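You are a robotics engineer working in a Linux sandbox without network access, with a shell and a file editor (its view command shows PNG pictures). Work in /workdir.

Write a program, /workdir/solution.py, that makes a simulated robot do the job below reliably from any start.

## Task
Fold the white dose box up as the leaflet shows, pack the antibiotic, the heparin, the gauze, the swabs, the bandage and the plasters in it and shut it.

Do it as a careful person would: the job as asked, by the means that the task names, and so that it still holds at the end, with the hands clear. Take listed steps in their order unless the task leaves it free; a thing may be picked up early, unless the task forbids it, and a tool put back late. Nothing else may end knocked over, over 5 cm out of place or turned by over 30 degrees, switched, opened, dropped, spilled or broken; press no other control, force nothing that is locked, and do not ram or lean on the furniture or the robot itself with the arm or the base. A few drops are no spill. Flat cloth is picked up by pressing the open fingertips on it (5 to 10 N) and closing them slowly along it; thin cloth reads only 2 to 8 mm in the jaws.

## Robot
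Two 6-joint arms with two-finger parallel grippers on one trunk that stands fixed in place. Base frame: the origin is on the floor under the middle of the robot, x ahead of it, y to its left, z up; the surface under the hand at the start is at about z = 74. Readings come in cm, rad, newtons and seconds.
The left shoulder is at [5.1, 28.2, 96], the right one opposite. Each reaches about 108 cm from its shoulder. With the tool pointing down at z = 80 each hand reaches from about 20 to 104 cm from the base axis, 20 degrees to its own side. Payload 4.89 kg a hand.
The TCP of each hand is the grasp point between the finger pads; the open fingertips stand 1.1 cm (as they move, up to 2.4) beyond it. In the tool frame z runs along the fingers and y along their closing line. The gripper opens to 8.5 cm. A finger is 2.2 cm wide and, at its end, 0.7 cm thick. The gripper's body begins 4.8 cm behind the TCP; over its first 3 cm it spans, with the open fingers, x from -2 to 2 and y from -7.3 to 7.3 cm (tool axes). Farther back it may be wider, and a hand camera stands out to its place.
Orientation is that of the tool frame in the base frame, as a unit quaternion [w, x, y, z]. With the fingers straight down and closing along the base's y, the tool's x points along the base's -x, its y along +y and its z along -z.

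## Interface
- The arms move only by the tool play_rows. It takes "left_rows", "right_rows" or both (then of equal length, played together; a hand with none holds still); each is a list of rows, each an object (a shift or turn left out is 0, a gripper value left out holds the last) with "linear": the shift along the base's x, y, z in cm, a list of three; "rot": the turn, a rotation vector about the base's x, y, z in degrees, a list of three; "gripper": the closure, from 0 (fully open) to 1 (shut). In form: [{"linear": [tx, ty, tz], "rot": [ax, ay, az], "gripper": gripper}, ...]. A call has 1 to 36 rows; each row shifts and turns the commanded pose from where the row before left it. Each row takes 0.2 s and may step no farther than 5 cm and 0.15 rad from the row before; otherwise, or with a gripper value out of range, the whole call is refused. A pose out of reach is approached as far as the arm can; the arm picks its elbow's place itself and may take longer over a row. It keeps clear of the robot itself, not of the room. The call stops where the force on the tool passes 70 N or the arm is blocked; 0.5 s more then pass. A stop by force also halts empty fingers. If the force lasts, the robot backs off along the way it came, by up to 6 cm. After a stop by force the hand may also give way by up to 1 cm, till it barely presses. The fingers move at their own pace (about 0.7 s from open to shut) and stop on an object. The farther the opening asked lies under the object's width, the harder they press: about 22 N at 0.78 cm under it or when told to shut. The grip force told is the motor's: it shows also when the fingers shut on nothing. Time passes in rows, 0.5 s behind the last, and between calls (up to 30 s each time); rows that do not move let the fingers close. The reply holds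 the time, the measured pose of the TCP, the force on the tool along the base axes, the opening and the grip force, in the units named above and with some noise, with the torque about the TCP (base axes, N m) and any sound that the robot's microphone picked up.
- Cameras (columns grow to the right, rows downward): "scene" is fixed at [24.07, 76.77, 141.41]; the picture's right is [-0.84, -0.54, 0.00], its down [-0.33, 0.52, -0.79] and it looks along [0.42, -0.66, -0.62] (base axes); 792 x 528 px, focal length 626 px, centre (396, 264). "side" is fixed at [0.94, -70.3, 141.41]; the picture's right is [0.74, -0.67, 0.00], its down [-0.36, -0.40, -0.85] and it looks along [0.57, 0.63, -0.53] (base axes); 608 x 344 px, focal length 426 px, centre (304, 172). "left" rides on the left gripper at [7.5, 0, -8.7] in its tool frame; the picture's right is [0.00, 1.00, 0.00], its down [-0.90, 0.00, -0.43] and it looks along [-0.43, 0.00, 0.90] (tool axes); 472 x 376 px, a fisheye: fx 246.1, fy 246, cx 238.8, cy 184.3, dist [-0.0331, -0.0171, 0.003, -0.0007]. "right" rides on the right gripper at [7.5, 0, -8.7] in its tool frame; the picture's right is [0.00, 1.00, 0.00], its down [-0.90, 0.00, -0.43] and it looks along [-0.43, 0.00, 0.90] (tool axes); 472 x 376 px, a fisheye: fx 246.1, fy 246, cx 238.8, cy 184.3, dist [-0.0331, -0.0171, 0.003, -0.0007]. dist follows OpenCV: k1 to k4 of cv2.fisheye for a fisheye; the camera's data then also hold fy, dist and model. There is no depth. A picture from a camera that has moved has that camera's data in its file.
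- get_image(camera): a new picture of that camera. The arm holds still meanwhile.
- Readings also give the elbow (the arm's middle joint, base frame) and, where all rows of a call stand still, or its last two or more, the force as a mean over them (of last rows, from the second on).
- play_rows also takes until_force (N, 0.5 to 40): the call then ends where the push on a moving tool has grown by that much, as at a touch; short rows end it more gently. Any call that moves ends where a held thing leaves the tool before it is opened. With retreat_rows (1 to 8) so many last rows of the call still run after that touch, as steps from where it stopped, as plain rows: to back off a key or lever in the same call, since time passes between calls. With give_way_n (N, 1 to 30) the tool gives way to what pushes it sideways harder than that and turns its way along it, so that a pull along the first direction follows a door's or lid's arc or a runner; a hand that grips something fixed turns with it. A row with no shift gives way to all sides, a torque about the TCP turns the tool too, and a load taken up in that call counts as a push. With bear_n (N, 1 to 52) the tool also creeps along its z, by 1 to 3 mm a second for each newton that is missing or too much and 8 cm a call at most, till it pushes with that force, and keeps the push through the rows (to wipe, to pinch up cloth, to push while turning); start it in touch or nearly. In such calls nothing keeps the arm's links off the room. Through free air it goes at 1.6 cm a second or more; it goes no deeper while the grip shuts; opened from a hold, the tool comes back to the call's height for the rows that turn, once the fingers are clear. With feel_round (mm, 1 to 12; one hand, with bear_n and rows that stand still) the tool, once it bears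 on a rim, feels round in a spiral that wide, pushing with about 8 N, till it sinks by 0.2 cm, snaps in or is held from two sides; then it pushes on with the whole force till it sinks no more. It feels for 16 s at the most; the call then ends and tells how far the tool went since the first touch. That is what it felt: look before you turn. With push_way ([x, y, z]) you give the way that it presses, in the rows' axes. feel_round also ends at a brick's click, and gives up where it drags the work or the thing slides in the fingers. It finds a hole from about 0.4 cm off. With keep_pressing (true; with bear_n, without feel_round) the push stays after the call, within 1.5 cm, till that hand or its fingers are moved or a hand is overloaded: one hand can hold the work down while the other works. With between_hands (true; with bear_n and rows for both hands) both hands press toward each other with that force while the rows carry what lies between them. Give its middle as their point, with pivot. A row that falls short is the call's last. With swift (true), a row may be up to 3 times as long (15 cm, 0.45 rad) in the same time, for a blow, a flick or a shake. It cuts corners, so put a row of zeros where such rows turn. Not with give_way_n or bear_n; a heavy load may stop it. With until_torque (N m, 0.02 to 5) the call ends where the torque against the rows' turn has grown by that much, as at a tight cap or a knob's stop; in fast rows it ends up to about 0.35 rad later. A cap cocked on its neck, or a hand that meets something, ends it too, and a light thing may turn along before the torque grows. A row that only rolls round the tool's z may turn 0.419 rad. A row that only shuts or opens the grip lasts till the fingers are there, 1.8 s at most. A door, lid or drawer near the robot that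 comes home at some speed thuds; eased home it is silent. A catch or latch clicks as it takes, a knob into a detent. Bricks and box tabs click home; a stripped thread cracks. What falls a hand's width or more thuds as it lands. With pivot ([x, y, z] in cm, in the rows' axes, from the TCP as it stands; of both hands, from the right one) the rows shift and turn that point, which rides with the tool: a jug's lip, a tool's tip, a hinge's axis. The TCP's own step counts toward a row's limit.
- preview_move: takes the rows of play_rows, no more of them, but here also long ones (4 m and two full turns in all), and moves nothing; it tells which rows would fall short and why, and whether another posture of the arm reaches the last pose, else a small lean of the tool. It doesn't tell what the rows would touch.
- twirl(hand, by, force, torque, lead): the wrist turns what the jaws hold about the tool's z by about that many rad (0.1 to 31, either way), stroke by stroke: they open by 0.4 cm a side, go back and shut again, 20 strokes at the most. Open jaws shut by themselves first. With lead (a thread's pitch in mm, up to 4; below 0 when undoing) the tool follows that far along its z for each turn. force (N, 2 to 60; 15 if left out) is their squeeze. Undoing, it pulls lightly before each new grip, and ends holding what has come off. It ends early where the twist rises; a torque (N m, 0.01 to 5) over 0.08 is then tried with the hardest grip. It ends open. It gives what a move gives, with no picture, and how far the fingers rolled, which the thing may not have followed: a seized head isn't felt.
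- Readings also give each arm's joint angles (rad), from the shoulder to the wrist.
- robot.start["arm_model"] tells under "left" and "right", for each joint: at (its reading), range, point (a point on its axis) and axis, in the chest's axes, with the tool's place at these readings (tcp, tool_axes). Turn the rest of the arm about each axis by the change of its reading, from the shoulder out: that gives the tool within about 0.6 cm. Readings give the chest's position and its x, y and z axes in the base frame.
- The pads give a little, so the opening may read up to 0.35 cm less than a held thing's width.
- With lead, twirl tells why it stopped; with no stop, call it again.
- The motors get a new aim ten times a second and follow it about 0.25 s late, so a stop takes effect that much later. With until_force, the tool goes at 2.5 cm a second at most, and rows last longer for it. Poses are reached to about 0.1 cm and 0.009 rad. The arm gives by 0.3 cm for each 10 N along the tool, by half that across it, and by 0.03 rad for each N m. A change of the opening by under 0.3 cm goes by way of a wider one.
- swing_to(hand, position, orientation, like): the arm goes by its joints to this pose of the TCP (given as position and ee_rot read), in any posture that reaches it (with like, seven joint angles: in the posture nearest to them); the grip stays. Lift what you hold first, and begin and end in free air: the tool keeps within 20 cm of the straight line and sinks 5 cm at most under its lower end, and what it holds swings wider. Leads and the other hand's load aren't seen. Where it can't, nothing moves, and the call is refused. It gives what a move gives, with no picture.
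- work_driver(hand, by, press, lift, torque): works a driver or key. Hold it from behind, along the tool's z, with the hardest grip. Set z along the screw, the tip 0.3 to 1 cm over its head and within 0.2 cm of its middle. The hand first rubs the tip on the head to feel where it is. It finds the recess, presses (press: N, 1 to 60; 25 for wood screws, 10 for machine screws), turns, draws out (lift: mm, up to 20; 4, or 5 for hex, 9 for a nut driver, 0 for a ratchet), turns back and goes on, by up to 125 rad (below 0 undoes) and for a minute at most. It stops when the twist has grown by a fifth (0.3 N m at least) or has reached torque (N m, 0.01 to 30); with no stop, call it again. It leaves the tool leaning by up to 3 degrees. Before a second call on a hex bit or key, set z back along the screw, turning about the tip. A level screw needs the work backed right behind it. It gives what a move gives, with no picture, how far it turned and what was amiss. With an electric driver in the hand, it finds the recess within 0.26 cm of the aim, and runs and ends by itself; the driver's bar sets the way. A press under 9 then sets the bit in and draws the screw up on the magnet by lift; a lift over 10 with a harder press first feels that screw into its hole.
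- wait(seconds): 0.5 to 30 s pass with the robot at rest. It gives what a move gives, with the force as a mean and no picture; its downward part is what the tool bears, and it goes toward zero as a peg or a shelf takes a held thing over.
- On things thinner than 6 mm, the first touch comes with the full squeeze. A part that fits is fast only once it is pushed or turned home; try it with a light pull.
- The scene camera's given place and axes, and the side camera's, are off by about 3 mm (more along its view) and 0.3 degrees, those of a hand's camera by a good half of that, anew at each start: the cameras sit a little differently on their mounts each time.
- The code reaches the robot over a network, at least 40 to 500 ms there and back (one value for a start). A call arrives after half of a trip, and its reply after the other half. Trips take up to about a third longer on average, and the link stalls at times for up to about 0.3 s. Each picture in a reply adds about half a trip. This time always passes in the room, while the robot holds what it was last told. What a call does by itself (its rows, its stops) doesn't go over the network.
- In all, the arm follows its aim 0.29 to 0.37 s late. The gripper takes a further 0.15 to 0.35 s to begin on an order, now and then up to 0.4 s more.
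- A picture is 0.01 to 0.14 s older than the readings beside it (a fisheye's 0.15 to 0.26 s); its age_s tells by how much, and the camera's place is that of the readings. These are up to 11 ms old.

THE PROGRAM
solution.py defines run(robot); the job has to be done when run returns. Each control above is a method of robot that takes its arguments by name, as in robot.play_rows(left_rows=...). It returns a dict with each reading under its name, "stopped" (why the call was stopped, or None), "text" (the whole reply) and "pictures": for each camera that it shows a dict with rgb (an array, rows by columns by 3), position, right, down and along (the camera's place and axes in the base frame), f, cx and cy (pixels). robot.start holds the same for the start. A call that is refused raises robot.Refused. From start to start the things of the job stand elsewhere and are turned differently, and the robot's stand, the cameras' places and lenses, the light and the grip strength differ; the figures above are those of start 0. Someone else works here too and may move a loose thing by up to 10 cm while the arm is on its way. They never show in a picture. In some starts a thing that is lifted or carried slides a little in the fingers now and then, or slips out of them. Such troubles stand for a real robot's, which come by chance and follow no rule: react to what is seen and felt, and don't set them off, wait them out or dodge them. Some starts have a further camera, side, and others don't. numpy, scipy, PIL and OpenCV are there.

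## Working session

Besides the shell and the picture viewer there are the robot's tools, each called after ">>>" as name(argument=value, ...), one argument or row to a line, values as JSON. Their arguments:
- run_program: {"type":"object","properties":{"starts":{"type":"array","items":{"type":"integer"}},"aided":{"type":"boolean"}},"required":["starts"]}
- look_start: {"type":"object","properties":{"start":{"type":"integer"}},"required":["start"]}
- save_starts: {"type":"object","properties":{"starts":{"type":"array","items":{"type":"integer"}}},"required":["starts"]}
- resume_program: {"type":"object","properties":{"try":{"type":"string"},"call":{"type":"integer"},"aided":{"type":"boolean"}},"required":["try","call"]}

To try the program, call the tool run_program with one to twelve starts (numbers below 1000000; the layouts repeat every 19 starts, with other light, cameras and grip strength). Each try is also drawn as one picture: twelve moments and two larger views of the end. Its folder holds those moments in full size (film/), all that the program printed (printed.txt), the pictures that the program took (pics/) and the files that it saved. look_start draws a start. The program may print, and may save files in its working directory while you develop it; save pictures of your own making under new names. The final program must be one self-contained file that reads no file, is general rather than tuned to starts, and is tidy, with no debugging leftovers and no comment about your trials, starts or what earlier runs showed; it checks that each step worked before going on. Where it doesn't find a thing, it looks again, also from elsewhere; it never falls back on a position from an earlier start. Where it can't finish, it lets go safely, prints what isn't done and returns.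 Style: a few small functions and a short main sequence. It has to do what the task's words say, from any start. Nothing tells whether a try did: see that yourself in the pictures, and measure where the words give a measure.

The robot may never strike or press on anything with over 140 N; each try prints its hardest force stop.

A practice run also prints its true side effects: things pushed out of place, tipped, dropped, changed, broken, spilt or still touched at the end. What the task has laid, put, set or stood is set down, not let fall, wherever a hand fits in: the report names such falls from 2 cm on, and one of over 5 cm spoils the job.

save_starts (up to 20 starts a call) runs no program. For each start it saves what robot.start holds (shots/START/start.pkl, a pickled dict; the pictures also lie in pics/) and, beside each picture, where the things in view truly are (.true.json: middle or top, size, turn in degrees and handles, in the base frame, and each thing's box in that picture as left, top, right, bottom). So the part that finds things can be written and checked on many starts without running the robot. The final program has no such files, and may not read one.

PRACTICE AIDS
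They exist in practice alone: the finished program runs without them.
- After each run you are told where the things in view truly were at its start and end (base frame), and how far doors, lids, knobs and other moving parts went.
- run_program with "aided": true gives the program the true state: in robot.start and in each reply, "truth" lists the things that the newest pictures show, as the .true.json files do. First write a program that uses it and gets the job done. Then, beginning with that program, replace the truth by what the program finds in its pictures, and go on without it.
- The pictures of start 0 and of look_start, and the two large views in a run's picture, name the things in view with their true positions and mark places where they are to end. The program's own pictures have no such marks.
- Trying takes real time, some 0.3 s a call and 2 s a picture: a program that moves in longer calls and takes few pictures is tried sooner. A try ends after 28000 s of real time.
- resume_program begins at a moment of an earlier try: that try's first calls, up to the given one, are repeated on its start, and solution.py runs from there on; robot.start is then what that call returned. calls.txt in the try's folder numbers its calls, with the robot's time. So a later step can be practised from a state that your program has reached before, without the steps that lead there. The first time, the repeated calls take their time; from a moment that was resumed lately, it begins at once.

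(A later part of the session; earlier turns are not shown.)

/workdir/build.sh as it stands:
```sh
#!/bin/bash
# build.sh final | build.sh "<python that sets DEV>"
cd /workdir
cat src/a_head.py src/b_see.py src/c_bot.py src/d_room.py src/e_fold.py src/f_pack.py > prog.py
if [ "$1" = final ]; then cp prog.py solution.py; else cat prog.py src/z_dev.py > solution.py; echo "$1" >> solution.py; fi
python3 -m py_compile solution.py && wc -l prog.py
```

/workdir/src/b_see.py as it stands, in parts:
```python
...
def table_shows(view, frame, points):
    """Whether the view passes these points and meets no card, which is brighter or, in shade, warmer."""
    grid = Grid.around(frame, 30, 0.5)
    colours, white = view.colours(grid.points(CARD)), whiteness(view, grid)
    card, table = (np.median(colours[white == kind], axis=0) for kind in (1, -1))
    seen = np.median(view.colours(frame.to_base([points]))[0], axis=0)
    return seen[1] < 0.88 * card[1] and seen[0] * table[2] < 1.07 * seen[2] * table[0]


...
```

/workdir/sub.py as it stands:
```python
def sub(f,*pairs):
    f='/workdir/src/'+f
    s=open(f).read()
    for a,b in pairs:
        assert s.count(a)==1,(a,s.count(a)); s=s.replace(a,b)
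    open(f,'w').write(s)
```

```bash
cd /workdir && cat src/f_pack.py src/z_dev.py; cat S.sh L.sh
```

```text
# ---------------------------------------------------------------- packing and shutting

def put_in(bot, name):
    """Carry one pack over the wall and set it down in its place. True if it stayed in the fingers."""
    hand = pick(bot, name)
    u, v, yaw = PACKS[name][2]
    place, start = bot.box.moved(u, v, -yaw * HANDS[hand]), bot.packs[name]
    height = 7.5 if hand == 'left' else 21
    bot.move(hand, [(vec(start.x, start.y, 7.5), rz(start.yaw)),
                    (vec(min(start.x, bot.box.x + 6), start.y, height), rz(start.yaw))], step=3, frame=Frame())
    if holds(bot, hand, name):
        bot.move(hand, [(UP * height, UPRIGHT)], step=3, frame=place)
    return holds(bot, hand, name) and set_down(bot, hand, name, place, CARD)


def lies_in_box(bot, view, name):
    place = pack_in([view], Grid.around(bot.box, 16, 0.1), name, 3.5)
    return bool(place) and np.all(np.abs(bot.box.to_local(place.origin)[:2]) < (9, 7))


def pack_box(bot):
    bot.rise('left', 14)
    for name in PACKS:
        for _ in range(4):
            hand = hand_for(bot.packs[name])
            if hand == 'right' and bot.tip('left')[1] < 25:
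                bot.park('left')
            if name == next(iter(PACKS)):
                locate(bot, hand, RIM_MARKS, 0)
            done = put_in(bot, name)
            bot.rise(hand, 22)
            if lies_in_box(bot, locate(bot, hand, RIM_MARKS, 0, 34), name) and done:
                break
            find_packs(bot, [name])
        else:
            raise Failed(f'the {name} does not get into the box')


def hold_front(bot):
    """Find the box, then hold it by its front wall, where the finger also guides the flap."""
    turn = rx(-15) * rz(-90)
    for _ in range(3):
        locate(bot, 'left', RIM_MARKS, 2)
        bot.move('left', [(vec(4, v, z), turn) for v, z in ((14, 16), (13, 7), (9.5, 6.6))], 1)
        bot.hold_down('left', 18)
        if abs(bot.tip('left')[2] - 5.7) < 0.7 and bot.load('left') > 10:
            return
    raise Failed('the front wall cannot be held')


def behind_lid(wall, lid, along, lean):
    """The pose that pushes on the lid's outside, for these angles of the back wall and the lid."""
    normal = towards_lid(wall + lid - 90)
    point = BACK + 5.3 * towards_lid(wall) + along * towards_lid(wall + lid)
    return touching(point + CARD / 2 * normal, normal, rx(lean))


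def swing_lid(bot):
    """Push the back wall up and the lid over. False where the lid resists or the box gets away."""
    def rising(walls):
        return [behind_lid(wall, 0, np.interp(wall, (25, 70), (15, 12)), np.interp(wall, (25, 90), (62, 55))) for wall in walls]

    start, turn = rising([14])[0]
    bot.move('right', [(vec(0, -42, 12), rx(50)), (start - V * 7, turn)], 1)
    stages = [rising(np.linspace(14, 40, 6)), rising(np.linspace(45, 91, 10)),
              [behind_lid(90, lid, 12, 55 - lid / 4) for lid in np.linspace(0, 34, 6)]]
    for poses in stages + [[behind_lid(90, lid, 12, 40)] * 2 for lid in (41, 48, 56, 64, 72, 78, 84)]:
        if bot.move('right', poses, step=2) or bot.load('right') > 15 or bot.force('left')[2] < 6:
            bot.move('right', [(bot.tip('right') + vec(0, -14, 3), bot.turn('right'))], step=2)
            return False
    return True


def is_shut(bot):
    """Whether the packs are hidden and, seen low from behind, the lid does not stand over the front wall."""
    view, = bot.look({'right': (-3, -13, 26, 0)})
    level = np.isfinite(edge_offsets(view, bot.box, edge_marks(RIM_EDGE[:2], z=5.55), 0.6)).mean() > 0.6
    return level and not any(lies_in_box(bot, view, name) for name in PACKS)


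def shut_lid(bot):
    for _ in range(3):
        bot.park('right')
        hold_front(bot)
        swung = swing_lid(bot)
        bot.park('left')
        if swung:
            bot.move('right', [behind_lid(90, 90, 12, 40)])
            for force in (6, 12):
                bot.bear('right', force, -UP, 10)
            bot.wait(25)
            bot.rise('right', 14)
            bot.wait(10)
            if is_shut(bot):
                bot.park('right')
                return
    raise Failed('the lid does not stay shut')


# ---------------------------------------------------------------- the job

STEPS = [
    ('find the blank', calibrate),
    ('make room', make_room),
    ('fold the sides up', fold_sides),
    ('fold the front ears in', fold_front_ears),
    ('fold the front wall and roll it in', fold_front),
    ('fold the back ears in', fold_back_ears),
    ('fold the back wall up', raise_back_wall),
    ('fold the wings and the flap in', crease_lid),
    ('pack the box', pack_box),
    ('shut the lid', shut_lid),
]


def let_go(bot):
    """Set down whatever a hand holds, then take both hands up and away."""
    for hand in HANDS:
        bot.sync(hand)
        if bot.opening(hand) > 1.5 and bot.state[hand + '_grasp_force'] > 2.5:
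            bot.move(hand, [(vec(*bot.tip(hand)[:2], 0), bot.turn(hand))], until_force=4)
        if bot.opening(hand) > 0.1:
            release(bot, hand, bot.opening(hand) + 1.5)
        bot.rise(hand, 22)


def run(robot):
    bot = Bot(robot)
    for index, (_, step) in enumerate(STEPS):
        try:
            step(bot)
        except (Failed, robot.Refused) as reason:
            let_go(bot)
            print(f'Stopped: {reason}. Not done: {"; ".join(what for what, _ in STEPS[index:])}.')
            return
    print('The box is folded, packed and shut.')


# ======================= DEV HOOKS (not in the final program)
import sys, time, pickle, traceback, linecache
np.set_printoptions(precision=2, suppress=True, linewidth=250)
_LOG = open('log.txt', 'w')
def log(*a): print(*a, file=_LOG, flush=True)
_SKIP = {'call', 'move', 'move_hands', 'bear', 'hold_down', 'rise', 'wait', 'look', 'view', '_call', '_view', '_tag', '<listcomp>', '<dictcomp>', '<lambda>', '_fit', '_locate', 'table_shows', 'has_left'}
def _tag():
    f = sys._getframe(1); last = ''
    while f.f_code.co_name in _SKIP:
        if f.f_code.co_name in ('bear', 'hold_down', 'rise', 'wait', 'look'): last = '.' + f.f_code.co_name
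        f = f.f_back
    return f'{f.f_code.co_name}:{f.f_lineno}{last}'
_S = {'truth': {}, 'n': 0, 'bot': None, 'new': {}}
def _note(r):
    T = {t['name'].replace('white dose box', '').strip(): t for t in (r.get('truth') or [])}
    _S['truth'].update(T); _S['new'] = T
def _true_frame():
    T = _S['new']
    if '' not in T: return None
    b = T['']; F = Frame(b['centre'][0], b['centre'][1], b['yaw'] % 360 - 180); num = 0; den = 30.
    for k, m in (('inner wall', 0), ('wall top', 0), ('lid flap', 0), ('lid', 0), ('front wall', 0), ('back wall', 0), ('left side', 1), ('right side', 1)):
        if k in T:
            q = F.to_local(T[k]['pivot'])
            if m == 0: num += -q[0] * q[1]; den += q[1] ** 2
            else: num += q[0] * q[1]; den += q[0] ** 2
    return Frame(F.x, F.y, F.yaw + np.clip(np.degrees(num / den), -.5, .5))
def _angles():
    return ' '.join(f"{''.join(w[0] for w in k.split()) if ' ' in k else k}{t['now']:.0f}" for k, t in _S['new'].items() if 'now' in t and abs(t['now']) > 1)
def _err(F):
    T = _true_frame()
    return '' if T is None else 'err(%.2f %.2f %.1f)' % (*T.to_local(F.origin)[:2], F.yaw - T.yaw)
_call0, _view0, _fit0, _locate0, _pack0 = Bot.call, Bot.view, fit_frame, locate, pack_in
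def _call(s, control, **a):
    _call0(s, control, **a); L = s.state; _note(L); _S['n'] += 1
    hs = [h for h in HANDS if h + '_rows' in a] or list(HANDS)
    extra = [l for l in L['text'].split('\n') if not l.startswith(('t:', 'stops so', 'left_', 'right_', 'chest', 'left joints', 'right joints', 'taken'))]
    extra = ' '.join(extra).replace('the force on the tool changed by as much as was asked; the commanded pose now lies on the row', 'F').replace("'s line, as far along as the tool got", '')[:170]
    f1 = lambda v: '(' + ' '.join('%.1f' % x for x in v) + ')'
    f2 = lambda v: '(' + ' '.join('%.2f' % x for x in v) + ')'
    log(f"#{_S['n']} {L['t']} {_tag()}{a.get('bear_n', '')}", ' '.join(f"{h[0]}{f2(s.tip(h))} F{f1(s.force(h))} o{L[h + '_opening']:.2f}" + (' g%.0f' % L[h + '_grasp_force'] if L[h + '_opening'] > 1 and L[h + '_grasp_force'] > 1 else '') for h in hs), '|', _err(s.box), _angles(), '!! ' + extra if extra.strip() else '')
def _view(s, hand):
    r = s.robot.get_image(camera=hand); _S['n'] += 1; _note(r)
    v = View(hand, r['pictures'][hand], s.gains.get(hand), s.mounts[hand]); s.gains[hand] = v.gains
    T = _true_frame()
    pickle.dump(dict(hand=hand, pic=r['pictures'][hand], gains=v.gains, mount=s.mounts[hand], box=(s.box.x, s.box.y, s.box.yaw), true=T and (T.x, T.y, T.yaw), truth=_S['new'], tag=_tag(), caller=[f.name for f in traceback.extract_stack()[-6:-1]],
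                     packs={k: (p.x, p.y, p.yaw) for k, p in s.packs.items()}), open(f"view_{_S['n']:04d}.pkl", 'wb'))
    return v
def _fit(views, frame, marks):
    F, q = _fit0(views, frame, marks)
    log(f"   fit #{_S['n']} {_tag()} ({F.x:.1f} {F.y:.1f} {F.yaw:.1f}) q{q:.2f} {_err(F)} {_angles()}")
    T = _true_frame()
    if DEV.get('truth') and T and marks is not FLAT_MARKS and (q < 0.45 or np.abs(T.to_local(F.origin)).max() > 0.3 or abs(F.yaw - T.yaw) > 1):
        log('   TRUTH USED'); return T, 1.0
    return F, q
def _pack(views, grid, name, slack):
    p = _pack0(views, grid, name, slack); t = _S['truth'].get(name)
    if grid.cell < 0.2 or not p:
        log(f"   pack #{_S['n']} {name}", p and '(%.1f %.1f %.0f)' % (p.x, p.y, p.yaw), p and t and 'err(%.2f %.2f %.0f)' % (p.x - t['centre'][0], p.y - t['centre'][1], wrap(p.yaw - t['yaw'])))
    return p
_shows0 = table_shows
def table_shows(view, frame, points):
    r = _shows0(view, frame, points)
    grid = Grid.around(frame, 30, 0.5); colours, white = view.colours(grid.points(CARD)), whiteness(view, grid)
    card, table = (np.median(colours[white == kind], axis=0) for kind in (1, -1))
    seen = np.median(view.colours(frame.to_base([points]))[0], axis=0)
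    log(f"   shows #{_S['n']} {_tag()} {r} level {seen[1] / card[1]:.2f} warm {seen[0] * table[2] / seen[2] / table[0]:.3f} {_angles()}")
    return r
Bot.call, Bot.view, fit_frame, pack_in = _call, _view, _fit, _pack
_run0 = run
def run(robot):
    _note(robot.start)
    first, last = DEV.get('first', 0), DEV.get('last', 99)
    def wrapped(what, step):
        def go(bot):
            _S['bot'] = bot
            if first and not bot.packs:
                bot.box = _true_frame() or Frame(*DEV['box'])
                bot.packs = {k: Frame(*t['centre'][:2], wrap(t['yaw'])) for k, t in _S['truth'].items() if k in PACKS}
                bot.leaflet = ROOM.x > 118; bot.table = ROOM.fill([p.origin for p in bot.packs.values()] + [bot.box.origin])
                DEV.get('setup', lambda b: None)(bot)
            log('==', what, '#%d' % _S['n'], {h: m.round(3).tolist() for h, m in bot.mounts.items()} if 'sides' in what else '')
            try: step(bot)
            except Failed as e: log('FAILED', e); raise
            except Exception: log('CRASH', traceback.format_exc()); raise
        return what, go
    STEPS[:] = [wrapped(*s) for s in STEPS[first:last]]
    _run0(robot)
    log('END', {k: (t['centre'], t.get('tilt')) for k, t in _S['truth'].items() if k in PACKS}, ' '.join(f"{k}:{t['now']:.0f}" for k, t in _S['truth'].items() if 'now' in t))
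#!/bin/bash
# summary of a run
for d in /workdir/runs/$1_start*; do f=$d/log.txt
echo "${d##*start}: $(grep -E '^(FAILED|CRASH)' $f | cut -c1-60) pry=$(grep -c 'pry:.*bear[12][0-9]' $f) drag=$(( $(grep -c 'drag_blank.*14 ' $f)/2 )) slide=$(( $(grep -c 'slide:.*bear' $f) )) grips=$(grep -c 'set_down.*stopped' $f) tabs=$(grep -c 'seat_tabs.*bear' $f) reach=$(grep 'out of reach' $f | awk '{print $1 $3}' | tr '\n' ' ') $(python3 - $f <<'P'
import re,sys
w=[];q=[]
for l in open(sys.argv[1]):
    m=re.search(r'fit #(\d+) locate.*q([\d.]+) err\((\S+) (\S+) (\S+)\)',l)
    if m:
        n,s,u,v,y=map(float,m.groups())
        if s<0.5 or max(abs(u),abs(v))>0.35 or abs(y)>0.8: w.append('#%d q%.2f(%.1f %.1f %.1f)'%(n,s,u,v,y))
print('fits:',*w[:5])
P
) $(grep '^END' $f | grep -oE ' (lid|lid flap|back wall):[-0-9]+' | tr -d '\n')"
done
#!/bin/bash
# L.sh run start pattern : grep the log
grep -E "$3" /workdir/runs/$1_start$2/log.txt | cut -c1-${4:-200}
```

```bash
cd /workdir && python3 - <<'E'
from sub import sub
sub('b_see.py',('seen[1] < 0.88 * card[1]','seen[1] < 0.92 * card[1]'))
E
./build.sh "DEV={}"
```

```text
1135 prog.py
```

>>> run_program(
  starts=[8,10,9,11,12,13],
  aided=true,
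)

```text
start 8: the program ran to its end; ended at 899 s after 423 calls; force stops 0; side effects: plasters was let fall 3 cm into its place; picture: runs/051_start8/film.png
truly, at the start (base frame, cm): white dose box middle [65.5, 6.3, 74.1], turned 163.0 degrees; antibiotic middle [71.4, 44.8, 75.1], turned 164.0 degrees; white dose box inside top [65.5, 6.1, 74.3], turned 163.0 degrees; heparin middle [57.3, 38.1, 75.0], turned -111.0 degrees; gauze middle [85.4, 32.4, 75.0], turned 30.0 degrees; swabs middle [74.6, -35.4, 75.1], turned -111.0 degrees; bandage middle [72.0, -51.8, 75.2], turned -30.0 degrees; plasters middle [95.5, -40.9, 74.9], turned -61.0 degrees; white dose box right front ear middle [56.0, 22.1, 74.1], turned to -0.0 degrees (shut 90.0, open 0.0); white dose box inner wall middle [71.0, 23.7, 74.1], turned to -0.0 degrees (shut 90.0, open 0.0); white dose box wall top middle [70.1, 20.9, 74.1], turned to -0.0 degrees (shut 90.0, open 0.0); white dose box front wall middle [69.2, 18.0, 74.1], turned to -0.0 degrees (shut 90.0, open 0.0); white dose box left lid wing middle [70.4, -20.9, 74.1], turned to 0.0 degrees (shut 90.0, open 0.0); white dose box lid flap middle [54.9, -27.6, 74.1], turned to 0.0 degrees (shut 90.0, open 0.0); white dose box lid middle [58.3, -16.7, 74.1], turned to 0.0 degrees (shut 90.0, open 0.0); white dose box right side middle [52.4, 10.4, 74.1], turned to 0.0 degrees (shut 90.0, open 0.0)
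truly, at the end (base frame, cm): white dose box middle [64.9, 11.6, 74.1], turned 180.0 degrees; antibiotic middle [65.9, 15.5, 75.4], turned 90.0 degrees; white dose box inside top [64.9, 11.5, 74.3], turned 180.0 degrees; heparin middle [66.0, 7.4, 75.3], turned 90.0 degrees; gauze middle [59.3, 14.9, 75.3], turned -1.0 degrees; swabs middle [71.5, 14.9, 75.4], turned -180.0 degrees; bandage middle [71.5, 7.7, 75.5], turned 0.0 degrees; plasters middle [59.8, 5.0, 75.2], turned 0.0 degrees; white dose box wall top middle [64.9, 21.0, 79.5], turned to 79.3 degrees (shut 90.0, open 0.0); white dose box inner wall middle [64.9, 20.6, 77.0], turned to 99.7 degrees (shut 90.0, open 0.0); white dose box left front ear middle [73.2, 21.0, 76.9], turned to 89.6 degrees (shut 90.0, open 0.0); white dose box front wall middle [64.9, 21.3, 76.8], turned to 89.6 degrees (shut 90.0, open 0.0); white dose box left side middle [76.1, 11.6, 76.8], turned to 88.7 degrees (shut 90.0, open 0.0); white dose box right front ear middle [56.8, 21.0, 76.7], turned to 89.6 degrees (shut 90.0, open 0.0); white dose box right side middle [53.8, 11.7, 76.8], turned to 91.3 degrees (shut 90.0, open 0.0); white dose box left back ear middle [73.2, 2.3, 76.9], turned to 89.2 degrees (shut 90.0, open 0.0)
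truly, parts that move: white dose box right front ear turns from 90 (shut) to 0 (open) degrees: -0 at the start, -8.2 to 161 on the way, 89.6 at the end; white dose box inner wall turns from 90 (shut) to 0 (open) degrees: -0 at the start, -0 to 124.3 on the way, 99.7 at the end; white dose box wall top turns from 90 (shut) to 0 (open) degrees: -0 at the start, -0 to 82.1 on the way, 79.3 at the end; white dose box front wall turns from 90 (shut) to 0 (open) degrees: -0 at the start, -0.1 to 90.6 on the way, 89.6 at the end; white dose box left lid wing turns from 90 (shut) to 0 (open) degrees: 0 at the start, 0 to 172 on the way, 99.5 at the end; white dose box lid flap turns from 90 (shut) to 0 (open) degrees: 0 at the start, 0 to 136.5 on the way, 77.9 at the end; white dose box lid turns from 90 (shut) to 0 (open) degrees: 0 at the start, -2.5 to 12.9 on the way, -2.1 at the end; white dose box right side turns from 90 (shut) to 0 (open) degrees: 0 at the start, 0 to 138.6 on the way, 91.3 at the end
Stopped: the front wall cannot be held. Not done: shut the lid.

start 10: the program ran to its end; ended at 770 s after 353 calls; force stops 0; side effects: none; picture: runs/051_start10/film.png
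truly, at the start (base frame, cm): white dose box middle [75.5, 11.0, 74.1], turned -172.0 degrees; antibiotic middle [87.6, 37.6, 75.1], turned -130.0 degrees; white dose box inside top [75.5, 10.8, 74.3], turned -172.0 degrees; heparin middle [65.7, 42.4, 75.0], turned 109.0 degrees; gauze middle [89.8, 50.6, 75.0], turned -83.0 degrees; swabs middle [73.3, -41.8, 75.1], turned 171.0 degrees; bandage middle [89.1, -50.2, 75.2], turned -159.0 degrees; plasters middle [93.3, -35.6, 74.9], turned -121.0 degrees; white dose box right lid wing middle [66.3, -15.1, 74.1], turned to 0.0 degrees (shut 90.0, open 0.0); white dose box lid flap middle [80.5, -24.2, 74.1], turned to 0.0 degrees (shut 90.0, open 0.0); white dose box right back ear middle [63.6, -3.1, 74.1], turned to 0.0 degrees (shut 90.0, open 0.0); white dose box lid middle [78.9, -12.9, 74.1], turned to 0.0 degrees (shut 90.0, open 0.0); white dose box right front ear middle [60.1, 21.1, 74.1], turned to -0.0 degrees (shut 90.0, open 0.0); white dose box inner wall middle [72.9, 29.0, 74.1], turned to -0.0 degrees (shut 90.0, open 0.0); white dose box wall top middle [73.3, 26.1, 74.1], turned to -0.0 degrees (shut 90.0, open 0.0); white dose box front wall middle [73.7, 23.2, 74.1], turned to -0.0 degrees (shut 90.0, open 0.0)
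truly, at the end (base frame, cm): white dose box middle [71.2, 6.9, 74.1], turned -177.0 degrees; antibiotic middle [72.2, 11.2, 75.4], turned 92.0 degrees; white dose box inside top [71.2, 6.8, 74.3], turned -177.0 degrees; heparin middle [72.6, 2.6, 75.3], turned 93.0 degrees; gauze middle [65.5, 10.0, 75.3], turned 3.0 degrees; swabs middle [77.6, 10.6, 75.4], turned -177.0 degrees; bandage middle [77.9, 3.8, 75.5], turned -177.0 degrees; plasters middle [65.6, 2.9, 75.2], turned -177.0 degrees; white dose box wall top middle [70.8, 16.3, 79.5], turned to 78.7 degrees (shut 90.0, open 0.0); white dose box front wall middle [70.7, 16.6, 76.8], turned to 89.6 degrees (shut 90.0, open 0.0); white dose box right front ear middle [62.5, 15.8, 76.8], turned to 89.6 degrees (shut 90.0, open 0.0); white dose box inner wall middle [70.8, 15.9, 77.0], turned to 100.4 degrees (shut 90.0, open 0.0); white dose box lid flap middle [70.8, 15.5, 76.6], turned to 87.5 degrees (shut 90.0, open 0.0); white dose box left front ear middle [79.0, 16.7, 76.8], turned to 89.6 degrees (shut 90.0, open 0.0); white dose box lid middle [71.3, 6.4, 79.1], turned to 92.6 degrees (shut 90.0, open 0.0); white dose box right lid wing middle [60.8, 6.1, 77.0], turned to 95.8 degrees (shut 90.0, open 0.0)
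truly, parts that move: white dose box right lid wing turns from 90 (shut) to 0 (open) degrees: 0 at the start, 0 to 167 on the way, 95.8 at the end; white dose box lid flap turns from 90 (shut) to 0 (open) degrees: 0 at the start, 0 to 137.2 on the way, 87.5 at the end; white dose box right back ear turns from 90 (shut) to 0 (open) degrees: 0 at the start, -10.8 to 162 on the way, 89.6 at the end; white dose box lid turns from 90 (shut) to 0 (open) degrees: 0 at the start, -1.5 to 92.6 on the way, 92.6 at the end; white dose box right front ear turns from 90 (shut) to 0 (open) degrees: -0 at the start, -10.9 to 161.3 on the way, 89.6 at the end; white dose box inner wall turns from 90 (shut) to 0 (open) degrees: -0 at the start, -0 to 123.9 on the way, 100.4 at the end; white dose box wall top turns from 90 (shut) to 0 (open) degrees: -0 at the start, -0 to 81.2 on the way, 78.7 at the end; white dose box front wall turns from 90 (shut) to 0 (open) degrees: -0 at the start, -0.1 to 90.6 on the way, 89.6 at the end
The box is folded, packed and shut.

start 9: the program ran to its end; ended at 1097 s after 473 calls; force stops 0; side effects: none; picture: runs/051_start9/film.png
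truly, at the start (base frame, cm): white dose box middle [74.4, 13.1, 74.2], turned -163.0 degrees; antibiotic middle [69.6, 55.2, 75.1], turned -99.0 degrees; white dose box inside top [74.5, 12.9, 74.3], turned -163.0 degrees; heparin middle [75.4, 42.0, 75.0], turned -105.0 degrees; gauze middle [101.8, 35.0, 75.0], turned 80.0 degrees; swabs middle [65.2, -25.3, 75.1], turned -43.0 degrees; bandage middle [61.0, -39.9, 75.2], turned 117.0 degrees; plasters middle [80.2, -35.6, 74.9], turned 40.0 degrees; white dose box right lid wing middle [69.5, -14.1, 74.1], turned to 0.0 degrees (shut 90.0, open 0.0); white dose box right front ear middle [57.6, 20.7, 74.2], turned to 0.0 degrees (shut 90.0, open 0.0); white dose box inner wall middle [69.0, 30.5, 74.1], turned to 0.0 degrees (shut 90.0, open 0.0); white dose box right back ear middle [64.9, -2.7, 74.2], turned to 0.0 degrees (shut 90.0, open 0.0); white dose box wall top middle [69.9, 27.7, 74.1], turned to 0.0 degrees (shut 90.0, open 0.0); white dose box front wall middle [70.8, 24.9, 74.2], turned to 0.0 degrees (shut 90.0, open 0.0); white dose box right side middle [61.2, 9.0, 74.2], turned to 0.0 degrees (shut 90.0, open 0.0); white dose box lid middle [81.6, -10.0, 74.1], turned to 0.0 degrees (shut 90.0, open 0.0)
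truly, at the end (base frame, cm): white dose box middle [69.6, 8.7, 74.1], turned -178.0 degrees; antibiotic middle [70.5, 12.5, 75.4], turned 92.0 degrees; white dose box inside top [69.6, 8.5, 74.3], turned -178.0 degrees; heparin middle [71.0, 4.7, 75.3], turned 92.0 degrees; gauze middle [64.0, 11.8, 75.3], turned 2.0 degrees; swabs middle [76.3, 12.4, 75.4], turned 2.0 degrees; bandage middle [76.6, 5.3, 75.5], turned -178.0 degrees; plasters middle [64.5, 4.9, 75.2], turned 2.0 degrees; white dose box wall top middle [69.3, 18.0, 79.5], turned to 80.1 degrees (shut 90.0, open 0.0); white dose box front wall middle [69.3, 18.4, 76.8], turned to 89.6 degrees (shut 90.0, open 0.0); white dose box right front ear middle [61.0, 17.7, 76.8], turned to 89.6 degrees (shut 90.0, open 0.0); white dose box lid flap middle [69.3, 17.2, 77.5], turned to 88.1 degrees (shut 90.0, open 0.0); white dose box inner wall middle [69.3, 17.7, 77.0], turned to 99.0 degrees (shut 90.0, open 0.0); white dose box left front ear middle [77.5, 18.3, 76.8], turned to 89.6 degrees (shut 90.0, open 0.0); white dose box lid middle [69.7, 8.0, 79.6], turned to 91.6 degrees (shut 90.0, open 0.0); white dose box right lid wing middle [59.2, 8.0, 77.5], turned to 97.8 degrees (shut 90.0, open 0.0)
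truly, parts that move: white dose box right lid wing turns from 90 (shut) to 0 (open) degrees: 0 at the start, 0 to 169.1 on the way, 97.8 at the end; white dose box right front ear turns from 90 (shut) to 0 (open) degrees: 0 at the start, -9.6 to 161.4 on the way, 89.6 at the end; white dose box inner wall turns from 90 (shut) to 0 (open) degrees: 0 at the start, 0 to 123.5 on the way, 99 at the end; white dose box right back ear turns from 90 (shut) to 0 (open) degrees: 0 at the start, -9.6 to 161.9 on the way, 89.5 at the end; white dose box wall top turns from 90 (shut) to 0 (open) degrees: 0 at the start, 0 to 82.8 on the way, 80.1 at the end; white dose box front wall turns from 90 (shut) to 0 (open) degrees: 0 at the start, -0.1 to 90.6 on the way, 89.6 at the end; white dose box right side turns from 90 (shut) to 0 (open) degrees: 0 at the start, 0 to 139.3 on the way, 89.7 at the end; white dose box lid turns from 90 (shut) to 0 (open) degrees: 0 at the start, -1.4 to 91.8 on the way, 91.6 at the end
The box is folded, packed and shut.

start 11: the program ran to its end; ended at 811 s after 368 calls; force stops 0; side effects: none; picture: runs/051_start11/film.png
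truly, at the start (base frame, cm): white dose box middle [73.7, 0.1, 74.1], turned 170.0 degrees; antibiotic middle [69.1, 44.3, 75.1], turned 64.0 degrees; white dose box inside top [73.6, 0.0, 74.3], turned 170.0 degrees; heparin middle [81.4, 25.5, 75.0], turned -5.0 degrees; gauze middle [96.8, 44.0, 75.0], turned -135.0 degrees; swabs middle [79.3, -47.4, 75.1], turned 12.0 degrees; bandage middle [61.1, -44.1, 75.2], turned 172.0 degrees; plasters middle [91.0, -45.4, 74.9], turned 170.0 degrees; white dose box right front ear middle [62.3, 14.7, 74.1], turned to -0.0 degrees (shut 90.0, open 0.0); white dose box right lid wing middle [56.7, -21.7, 74.1], turned to 0.0 degrees (shut 90.0, open 0.0); white dose box lid flap middle [67.3, -34.8, 74.1], turned to 0.0 degrees (shut 90.0, open 0.0); white dose box lid middle [69.4, -23.6, 74.1], turned to 0.0 degrees (shut 90.0, open 0.0); white dose box right side middle [60.1, 2.6, 74.1], turned to 0.0 degrees (shut 90.0, open 0.0); white dose box right back ear middle [57.9, -9.5, 74.1], turned to 0.0 degrees (shut 90.0, open 0.0); white dose box inner wall middle [76.9, 18.1, 74.1], turned to -0.0 degrees (shut 90.0, open 0.0); white dose box wall top middle [76.4, 15.2, 74.1], turned to -0.0 degrees (shut 90.0, open 0.0)
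truly, at the end (base frame, cm): white dose box middle [71.0, 6.0, 74.1], turned 179.0 degrees; antibiotic middle [72.2, 10.0, 75.4], turned -91.0 degrees; white dose box inside top [71.0, 5.8, 74.3], turned 179.0 degrees; heparin middle [71.9, 1.8, 75.3], turned -90.0 degrees; gauze middle [65.3, 9.3, 75.3], turned 179.0 degrees; swabs middle [77.5, 9.2, 75.4], turned -1.0 degrees; bandage middle [77.4, 2.1, 75.5], turned 180.0 degrees; plasters middle [65.3, 2.4, 75.2], turned 179.0 degrees; white dose box wall top middle [71.1, 15.3, 79.5], turned to 77.3 degrees (shut 90.0, open 0.0); white dose box front wall middle [71.2, 15.6, 76.8], turned to 89.6 degrees (shut 90.0, open 0.0); white dose box right front ear middle [62.9, 15.4, 76.8], turned to 89.6 degrees (shut 90.0, open 0.0); white dose box inner wall middle [71.1, 14.9, 77.0], turned to 101.7 degrees (shut 90.0, open 0.0); white dose box lid flap middle [71.1, 14.5, 76.6], turned to 86.9 degrees (shut 90.0, open 0.0); white dose box left front ear middle [79.3, 15.2, 76.8], turned to 89.6 degrees (shut 90.0, open 0.0); white dose box lid middle [71.0, 5.4, 79.1], turned to 93.2 degrees (shut 90.0, open 0.0); white dose box right side middle [59.9, 6.1, 76.8], turned to 89.5 degrees (shut 90.0, open 0.0)
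truly, parts that move: white dose box right front ear turns from 90 (shut) to 0 (open) degrees: -0 at the start, -9.1 to 162.9 on the way, 89.6 at the end; white dose box right lid wing turns from 90 (shut) to 0 (open) degrees: 0 at the start, 0 to 169.7 on the way, 97.3 at the end; white dose box lid flap turns from 90 (shut) to 0 (open) degrees: 0 at the start, 0 to 138.3 on the way, 86.9 at the end; white dose box lid turns from 90 (shut) to 0 (open) degrees: 0 at the start, -1.4 to 93.2 on the way, 93.2 at the end; white dose box right side turns from 90 (shut) to 0 (open) degrees: 0 at the start, 0 to 139 on the way, 89.5 at the end; white dose box right back ear turns from 90 (shut) to 0 (open) degrees: 0 at the start, -9 to 162.1 on the way, 89.5 at the end; white dose box inner wall turns from 90 (shut) to 0 (open) degrees: -0 at the start, -0 to 124 on the way, 101.7 at the end; white dose box wall top turns from 90 (shut) to 0 (open) degrees: -0 at the start, -0 to 80.3 on the way, 77.3 at the end
The box is folded, packed and shut.

start 12: the program ran to its end; ended at 874 s after 396 calls; force stops 0; side effects: none; picture: runs/051_start12/film.png
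truly, at the start (base frame, cm): white dose box middle [77.0, 6.1, 74.1], turned 177.0 degrees; antibiotic middle [71.8, 40.4, 75.1], turned 114.0 degrees; white dose box inside top [77.0, 5.9, 74.3], turned 177.0 degrees; heparin middle [99.3, 32.1, 75.0], turned 180.0 degrees; gauze middle [88.4, 39.9, 75.0], turned 58.0 degrees; swabs middle [59.6, -37.7, 75.1], turned -25.0 degrees; bandage middle [70.2, -47.6, 75.2], turned 120.0 degrees; plasters middle [98.0, -35.4, 74.9], turned 117.0 degrees; white dose box right front ear middle [63.9, 19.1, 74.1], turned to -0.0 degrees (shut 90.0, open 0.0); white dose box inner wall middle [78.0, 24.3, 74.1], turned to -0.0 degrees (shut 90.0, open 0.0); white dose box wall top middle [77.8, 21.4, 74.1], turned to -0.0 degrees (shut 90.0, open 0.0); white dose box front wall middle [77.7, 18.4, 74.1], turned to -0.0 degrees (shut 90.0, open 0.0); white dose box right lid wing middle [62.8, -17.6, 74.1], turned to 0.0 degrees (shut 90.0, open 0.0); white dose box right side middle [63.2, 6.9, 74.1], turned to 0.0 degrees (shut 90.0, open 0.0); white dose box lid flap middle [74.9, -29.3, 74.1], turned to 0.0 degrees (shut 90.0, open 0.0); white dose box left front ear middle [91.4, 17.5, 74.1], turned to -0.0 degrees (shut 90.0, open 0.0)
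truly, at the end (base frame, cm): white dose box middle [70.9, 7.0, 74.1], turned -179.0 degrees; antibiotic middle [72.1, 11.0, 75.4], turned 91.0 degrees; white dose box inside top [70.9, 6.9, 74.3], turned -179.0 degrees; heparin middle [72.1, 2.9, 75.3], turned 91.0 degrees; gauze middle [65.3, 10.3, 75.3], turned 1.0 degrees; swabs middle [77.5, 10.5, 75.4], turned 1.0 degrees; bandage middle [77.7, 3.5, 75.5], turned -179.0 degrees; plasters middle [65.2, 3.1, 75.2], turned -179.0 degrees; white dose box wall top middle [70.7, 16.4, 79.5], turned to 78.0 degrees (shut 90.0, open 0.0); white dose box front wall middle [70.7, 16.7, 76.8], turned to 89.6 degrees (shut 90.0, open 0.0); white dose box right front ear middle [62.5, 16.2, 76.8], turned to 89.6 degrees (shut 90.0, open 0.0); white dose box inner wall middle [70.7, 16.0, 77.0], turned to 101.0 degrees (shut 90.0, open 0.0); white dose box lid flap middle [70.7, 15.6, 76.8], turned to 86.1 degrees (shut 90.0, open 0.0); white dose box left front ear middle [78.9, 16.5, 76.8], turned to 89.6 degrees (shut 90.0, open 0.0); white dose box lid middle [70.9, 6.3, 79.2], turned to 93.7 degrees (shut 90.0, open 0.0); white dose box right side middle [59.8, 6.8, 76.8], turned to 90.6 degrees (shut 90.0, open 0.0)
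truly, parts that move: white dose box right front ear turns from 90 (shut) to 0 (open) degrees: -0 at the start, -10.7 to 160.8 on the way, 89.6 at the end; white dose box inner wall turns from 90 (shut) to 0 (open) degrees: -0 at the start, -0 to 123.1 on the way, 101 at the end; white dose box wall top turns from 90 (shut) to 0 (open) degrees: -0 at the start, -0 to 80.9 on the way, 78 at the end; white dose box front wall turns from 90 (shut) to 0 (open) degrees: -0 at the start, -0.1 to 90.6 on the way, 89.6 at the end; white dose box right lid wing turns from 90 (shut) to 0 (open) degrees: 0 at the start, 0 to 170.1 on the way, 98.1 at the end; white dose box right side turns from 90 (shut) to 0 (open) degrees: 0 at the start, 0 to 139.8 on the way, 90.6 at the end; white dose box lid flap turns from 90 (shut) to 0 (open) degrees: 0 at the start, 0 to 137.6 on the way, 86.1 at the end; white dose box left front ear turns from 90 (shut) to 0 (open) degrees: -0 at the start, -18.7 to 161.5 on the way, 89.6 at the end
The box is folded, packed and shut.

start 13: the program ran to its end; ended at 974 s after 419 calls; force stops 0; side effects: none; picture: runs/051_start13/film.png
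truly, at the start (base frame, cm): white dose box middle [65.1, 6.3, 74.1], turned 153.0 degrees; antibiotic middle [64.2, 44.2, 75.1], turned -141.0 degrees; white dose box inside top [65.0, 6.2, 74.3], turned 153.0 degrees; heparin middle [58.0, 34.6, 75.0], turned 129.0 degrees; gauze middle [81.9, 44.2, 75.0], turned 4.0 degrees; swabs middle [65.3, -30.4, 75.1], turned -178.0 degrees; bandage middle [56.9, -36.0, 75.2], turned 104.0 degrees; plasters middle [78.9, -31.7, 74.9], turned 41.0 degrees; white dose box left lid wing middle [65.2, -21.3, 74.1], turned to 0.0 degrees (shut 90.0, open 0.0); white dose box lid flap middle [48.8, -25.2, 74.1], turned to 0.0 degrees (shut 90.0, open 0.0); white dose box lid middle [54.0, -15.1, 74.1], turned to -0.0 degrees (shut 90.0, open 0.0); white dose box right front ear middle [58.5, 23.6, 74.1], turned to -0.0 degrees (shut 90.0, open 0.0); white dose box left back ear middle [71.7, -10.9, 74.1], turned to 0.0 degrees (shut 90.0, open 0.0); white dose box back wall middle [59.4, -4.6, 74.1], turned to -0.0 degrees (shut 90.0, open 0.0); white dose box right lid wing middle [42.5, -9.5, 74.1], turned to 0.0 degrees (shut 90.0, open 0.0); white dose box right side middle [52.8, 12.7, 74.1], turned to 0.0 degrees (shut 90.0, open 0.0)
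truly, at the end (base frame, cm): white dose box middle [64.7, 10.8, 74.1], turned 179.0 degrees; antibiotic middle [65.8, 14.8, 75.4], turned 89.0 degrees; white dose box inside top [64.7, 10.6, 74.3], turned 179.0 degrees; heparin middle [65.7, 6.5, 75.3], turned 89.0 degrees; gauze middle [59.1, 14.1, 75.3], turned -1.0 degrees; swabs middle [71.3, 13.8, 75.4], turned 179.0 degrees; bandage middle [71.3, 7.0, 75.5], turned 179.0 degrees; plasters middle [58.9, 7.3, 75.2], turned -1.0 degrees; white dose box wall top middle [64.9, 20.1, 79.5], turned to 78.6 degrees (shut 90.0, open 0.0); white dose box front wall middle [64.9, 20.4, 76.8], turned to 89.6 degrees (shut 90.0, open 0.0); white dose box right front ear middle [56.6, 20.3, 76.8], turned to 89.6 degrees (shut 90.0, open 0.0); white dose box inner wall middle [64.9, 19.7, 77.0], turned to 100.5 degrees (shut 90.0, open 0.0); white dose box lid flap middle [64.9, 19.4, 76.6], turned to 88.1 degrees (shut 90.0, open 0.0); white dose box left front ear middle [73.1, 20.0, 76.8], turned to 89.6 degrees (shut 90.0, open 0.0); white dose box lid middle [64.7, 10.3, 79.1], turned to 92.1 degrees (shut 90.0, open 0.0); white dose box right lid wing middle [54.3, 10.7, 77.0], turned to 96.8 degrees (shut 90.0, open 0.0)
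truly, parts that move: white dose box left lid wing turns from 90 (shut) to 0 (open) degrees: 0 at the start, 0 to 172 on the way, 99.7 at the end; white dose box lid flap turns from 90 (shut) to 0 (open) degrees: 0 at the start, 0 to 140 on the way, 88.1 at the end; white dose box lid turns from 90 (shut) to 0 (open) degrees: -0 at the start, -1.4 to 92.1 on the way, 92.1 at the end; white dose box right front ear turns from 90 (shut) to 0 (open) degrees: -0 at the start, -10 to 161.9 on the way, 89.6 at the end; white dose box left back ear turns from 90 (shut) to 0 (open) degrees: 0 at the start, -17.1 to 162.9 on the way, 90.2 at the end; white dose box back wall turns from 90 (shut) to 0 (open) degrees: -0 at the start, -0 to 90.3 on the way, 90 at the end; white dose box right lid wing turns from 90 (shut) to 0 (open) degrees: 0 at the start, 0 to 167.7 on the way, 96.8 at the end; white dose box right side turns from 90 (shut) to 0 (open) degrees: 0 at the start, 0 to 139.5 on the way, 89.5 at the end
The box is folded, packed and shut.
```

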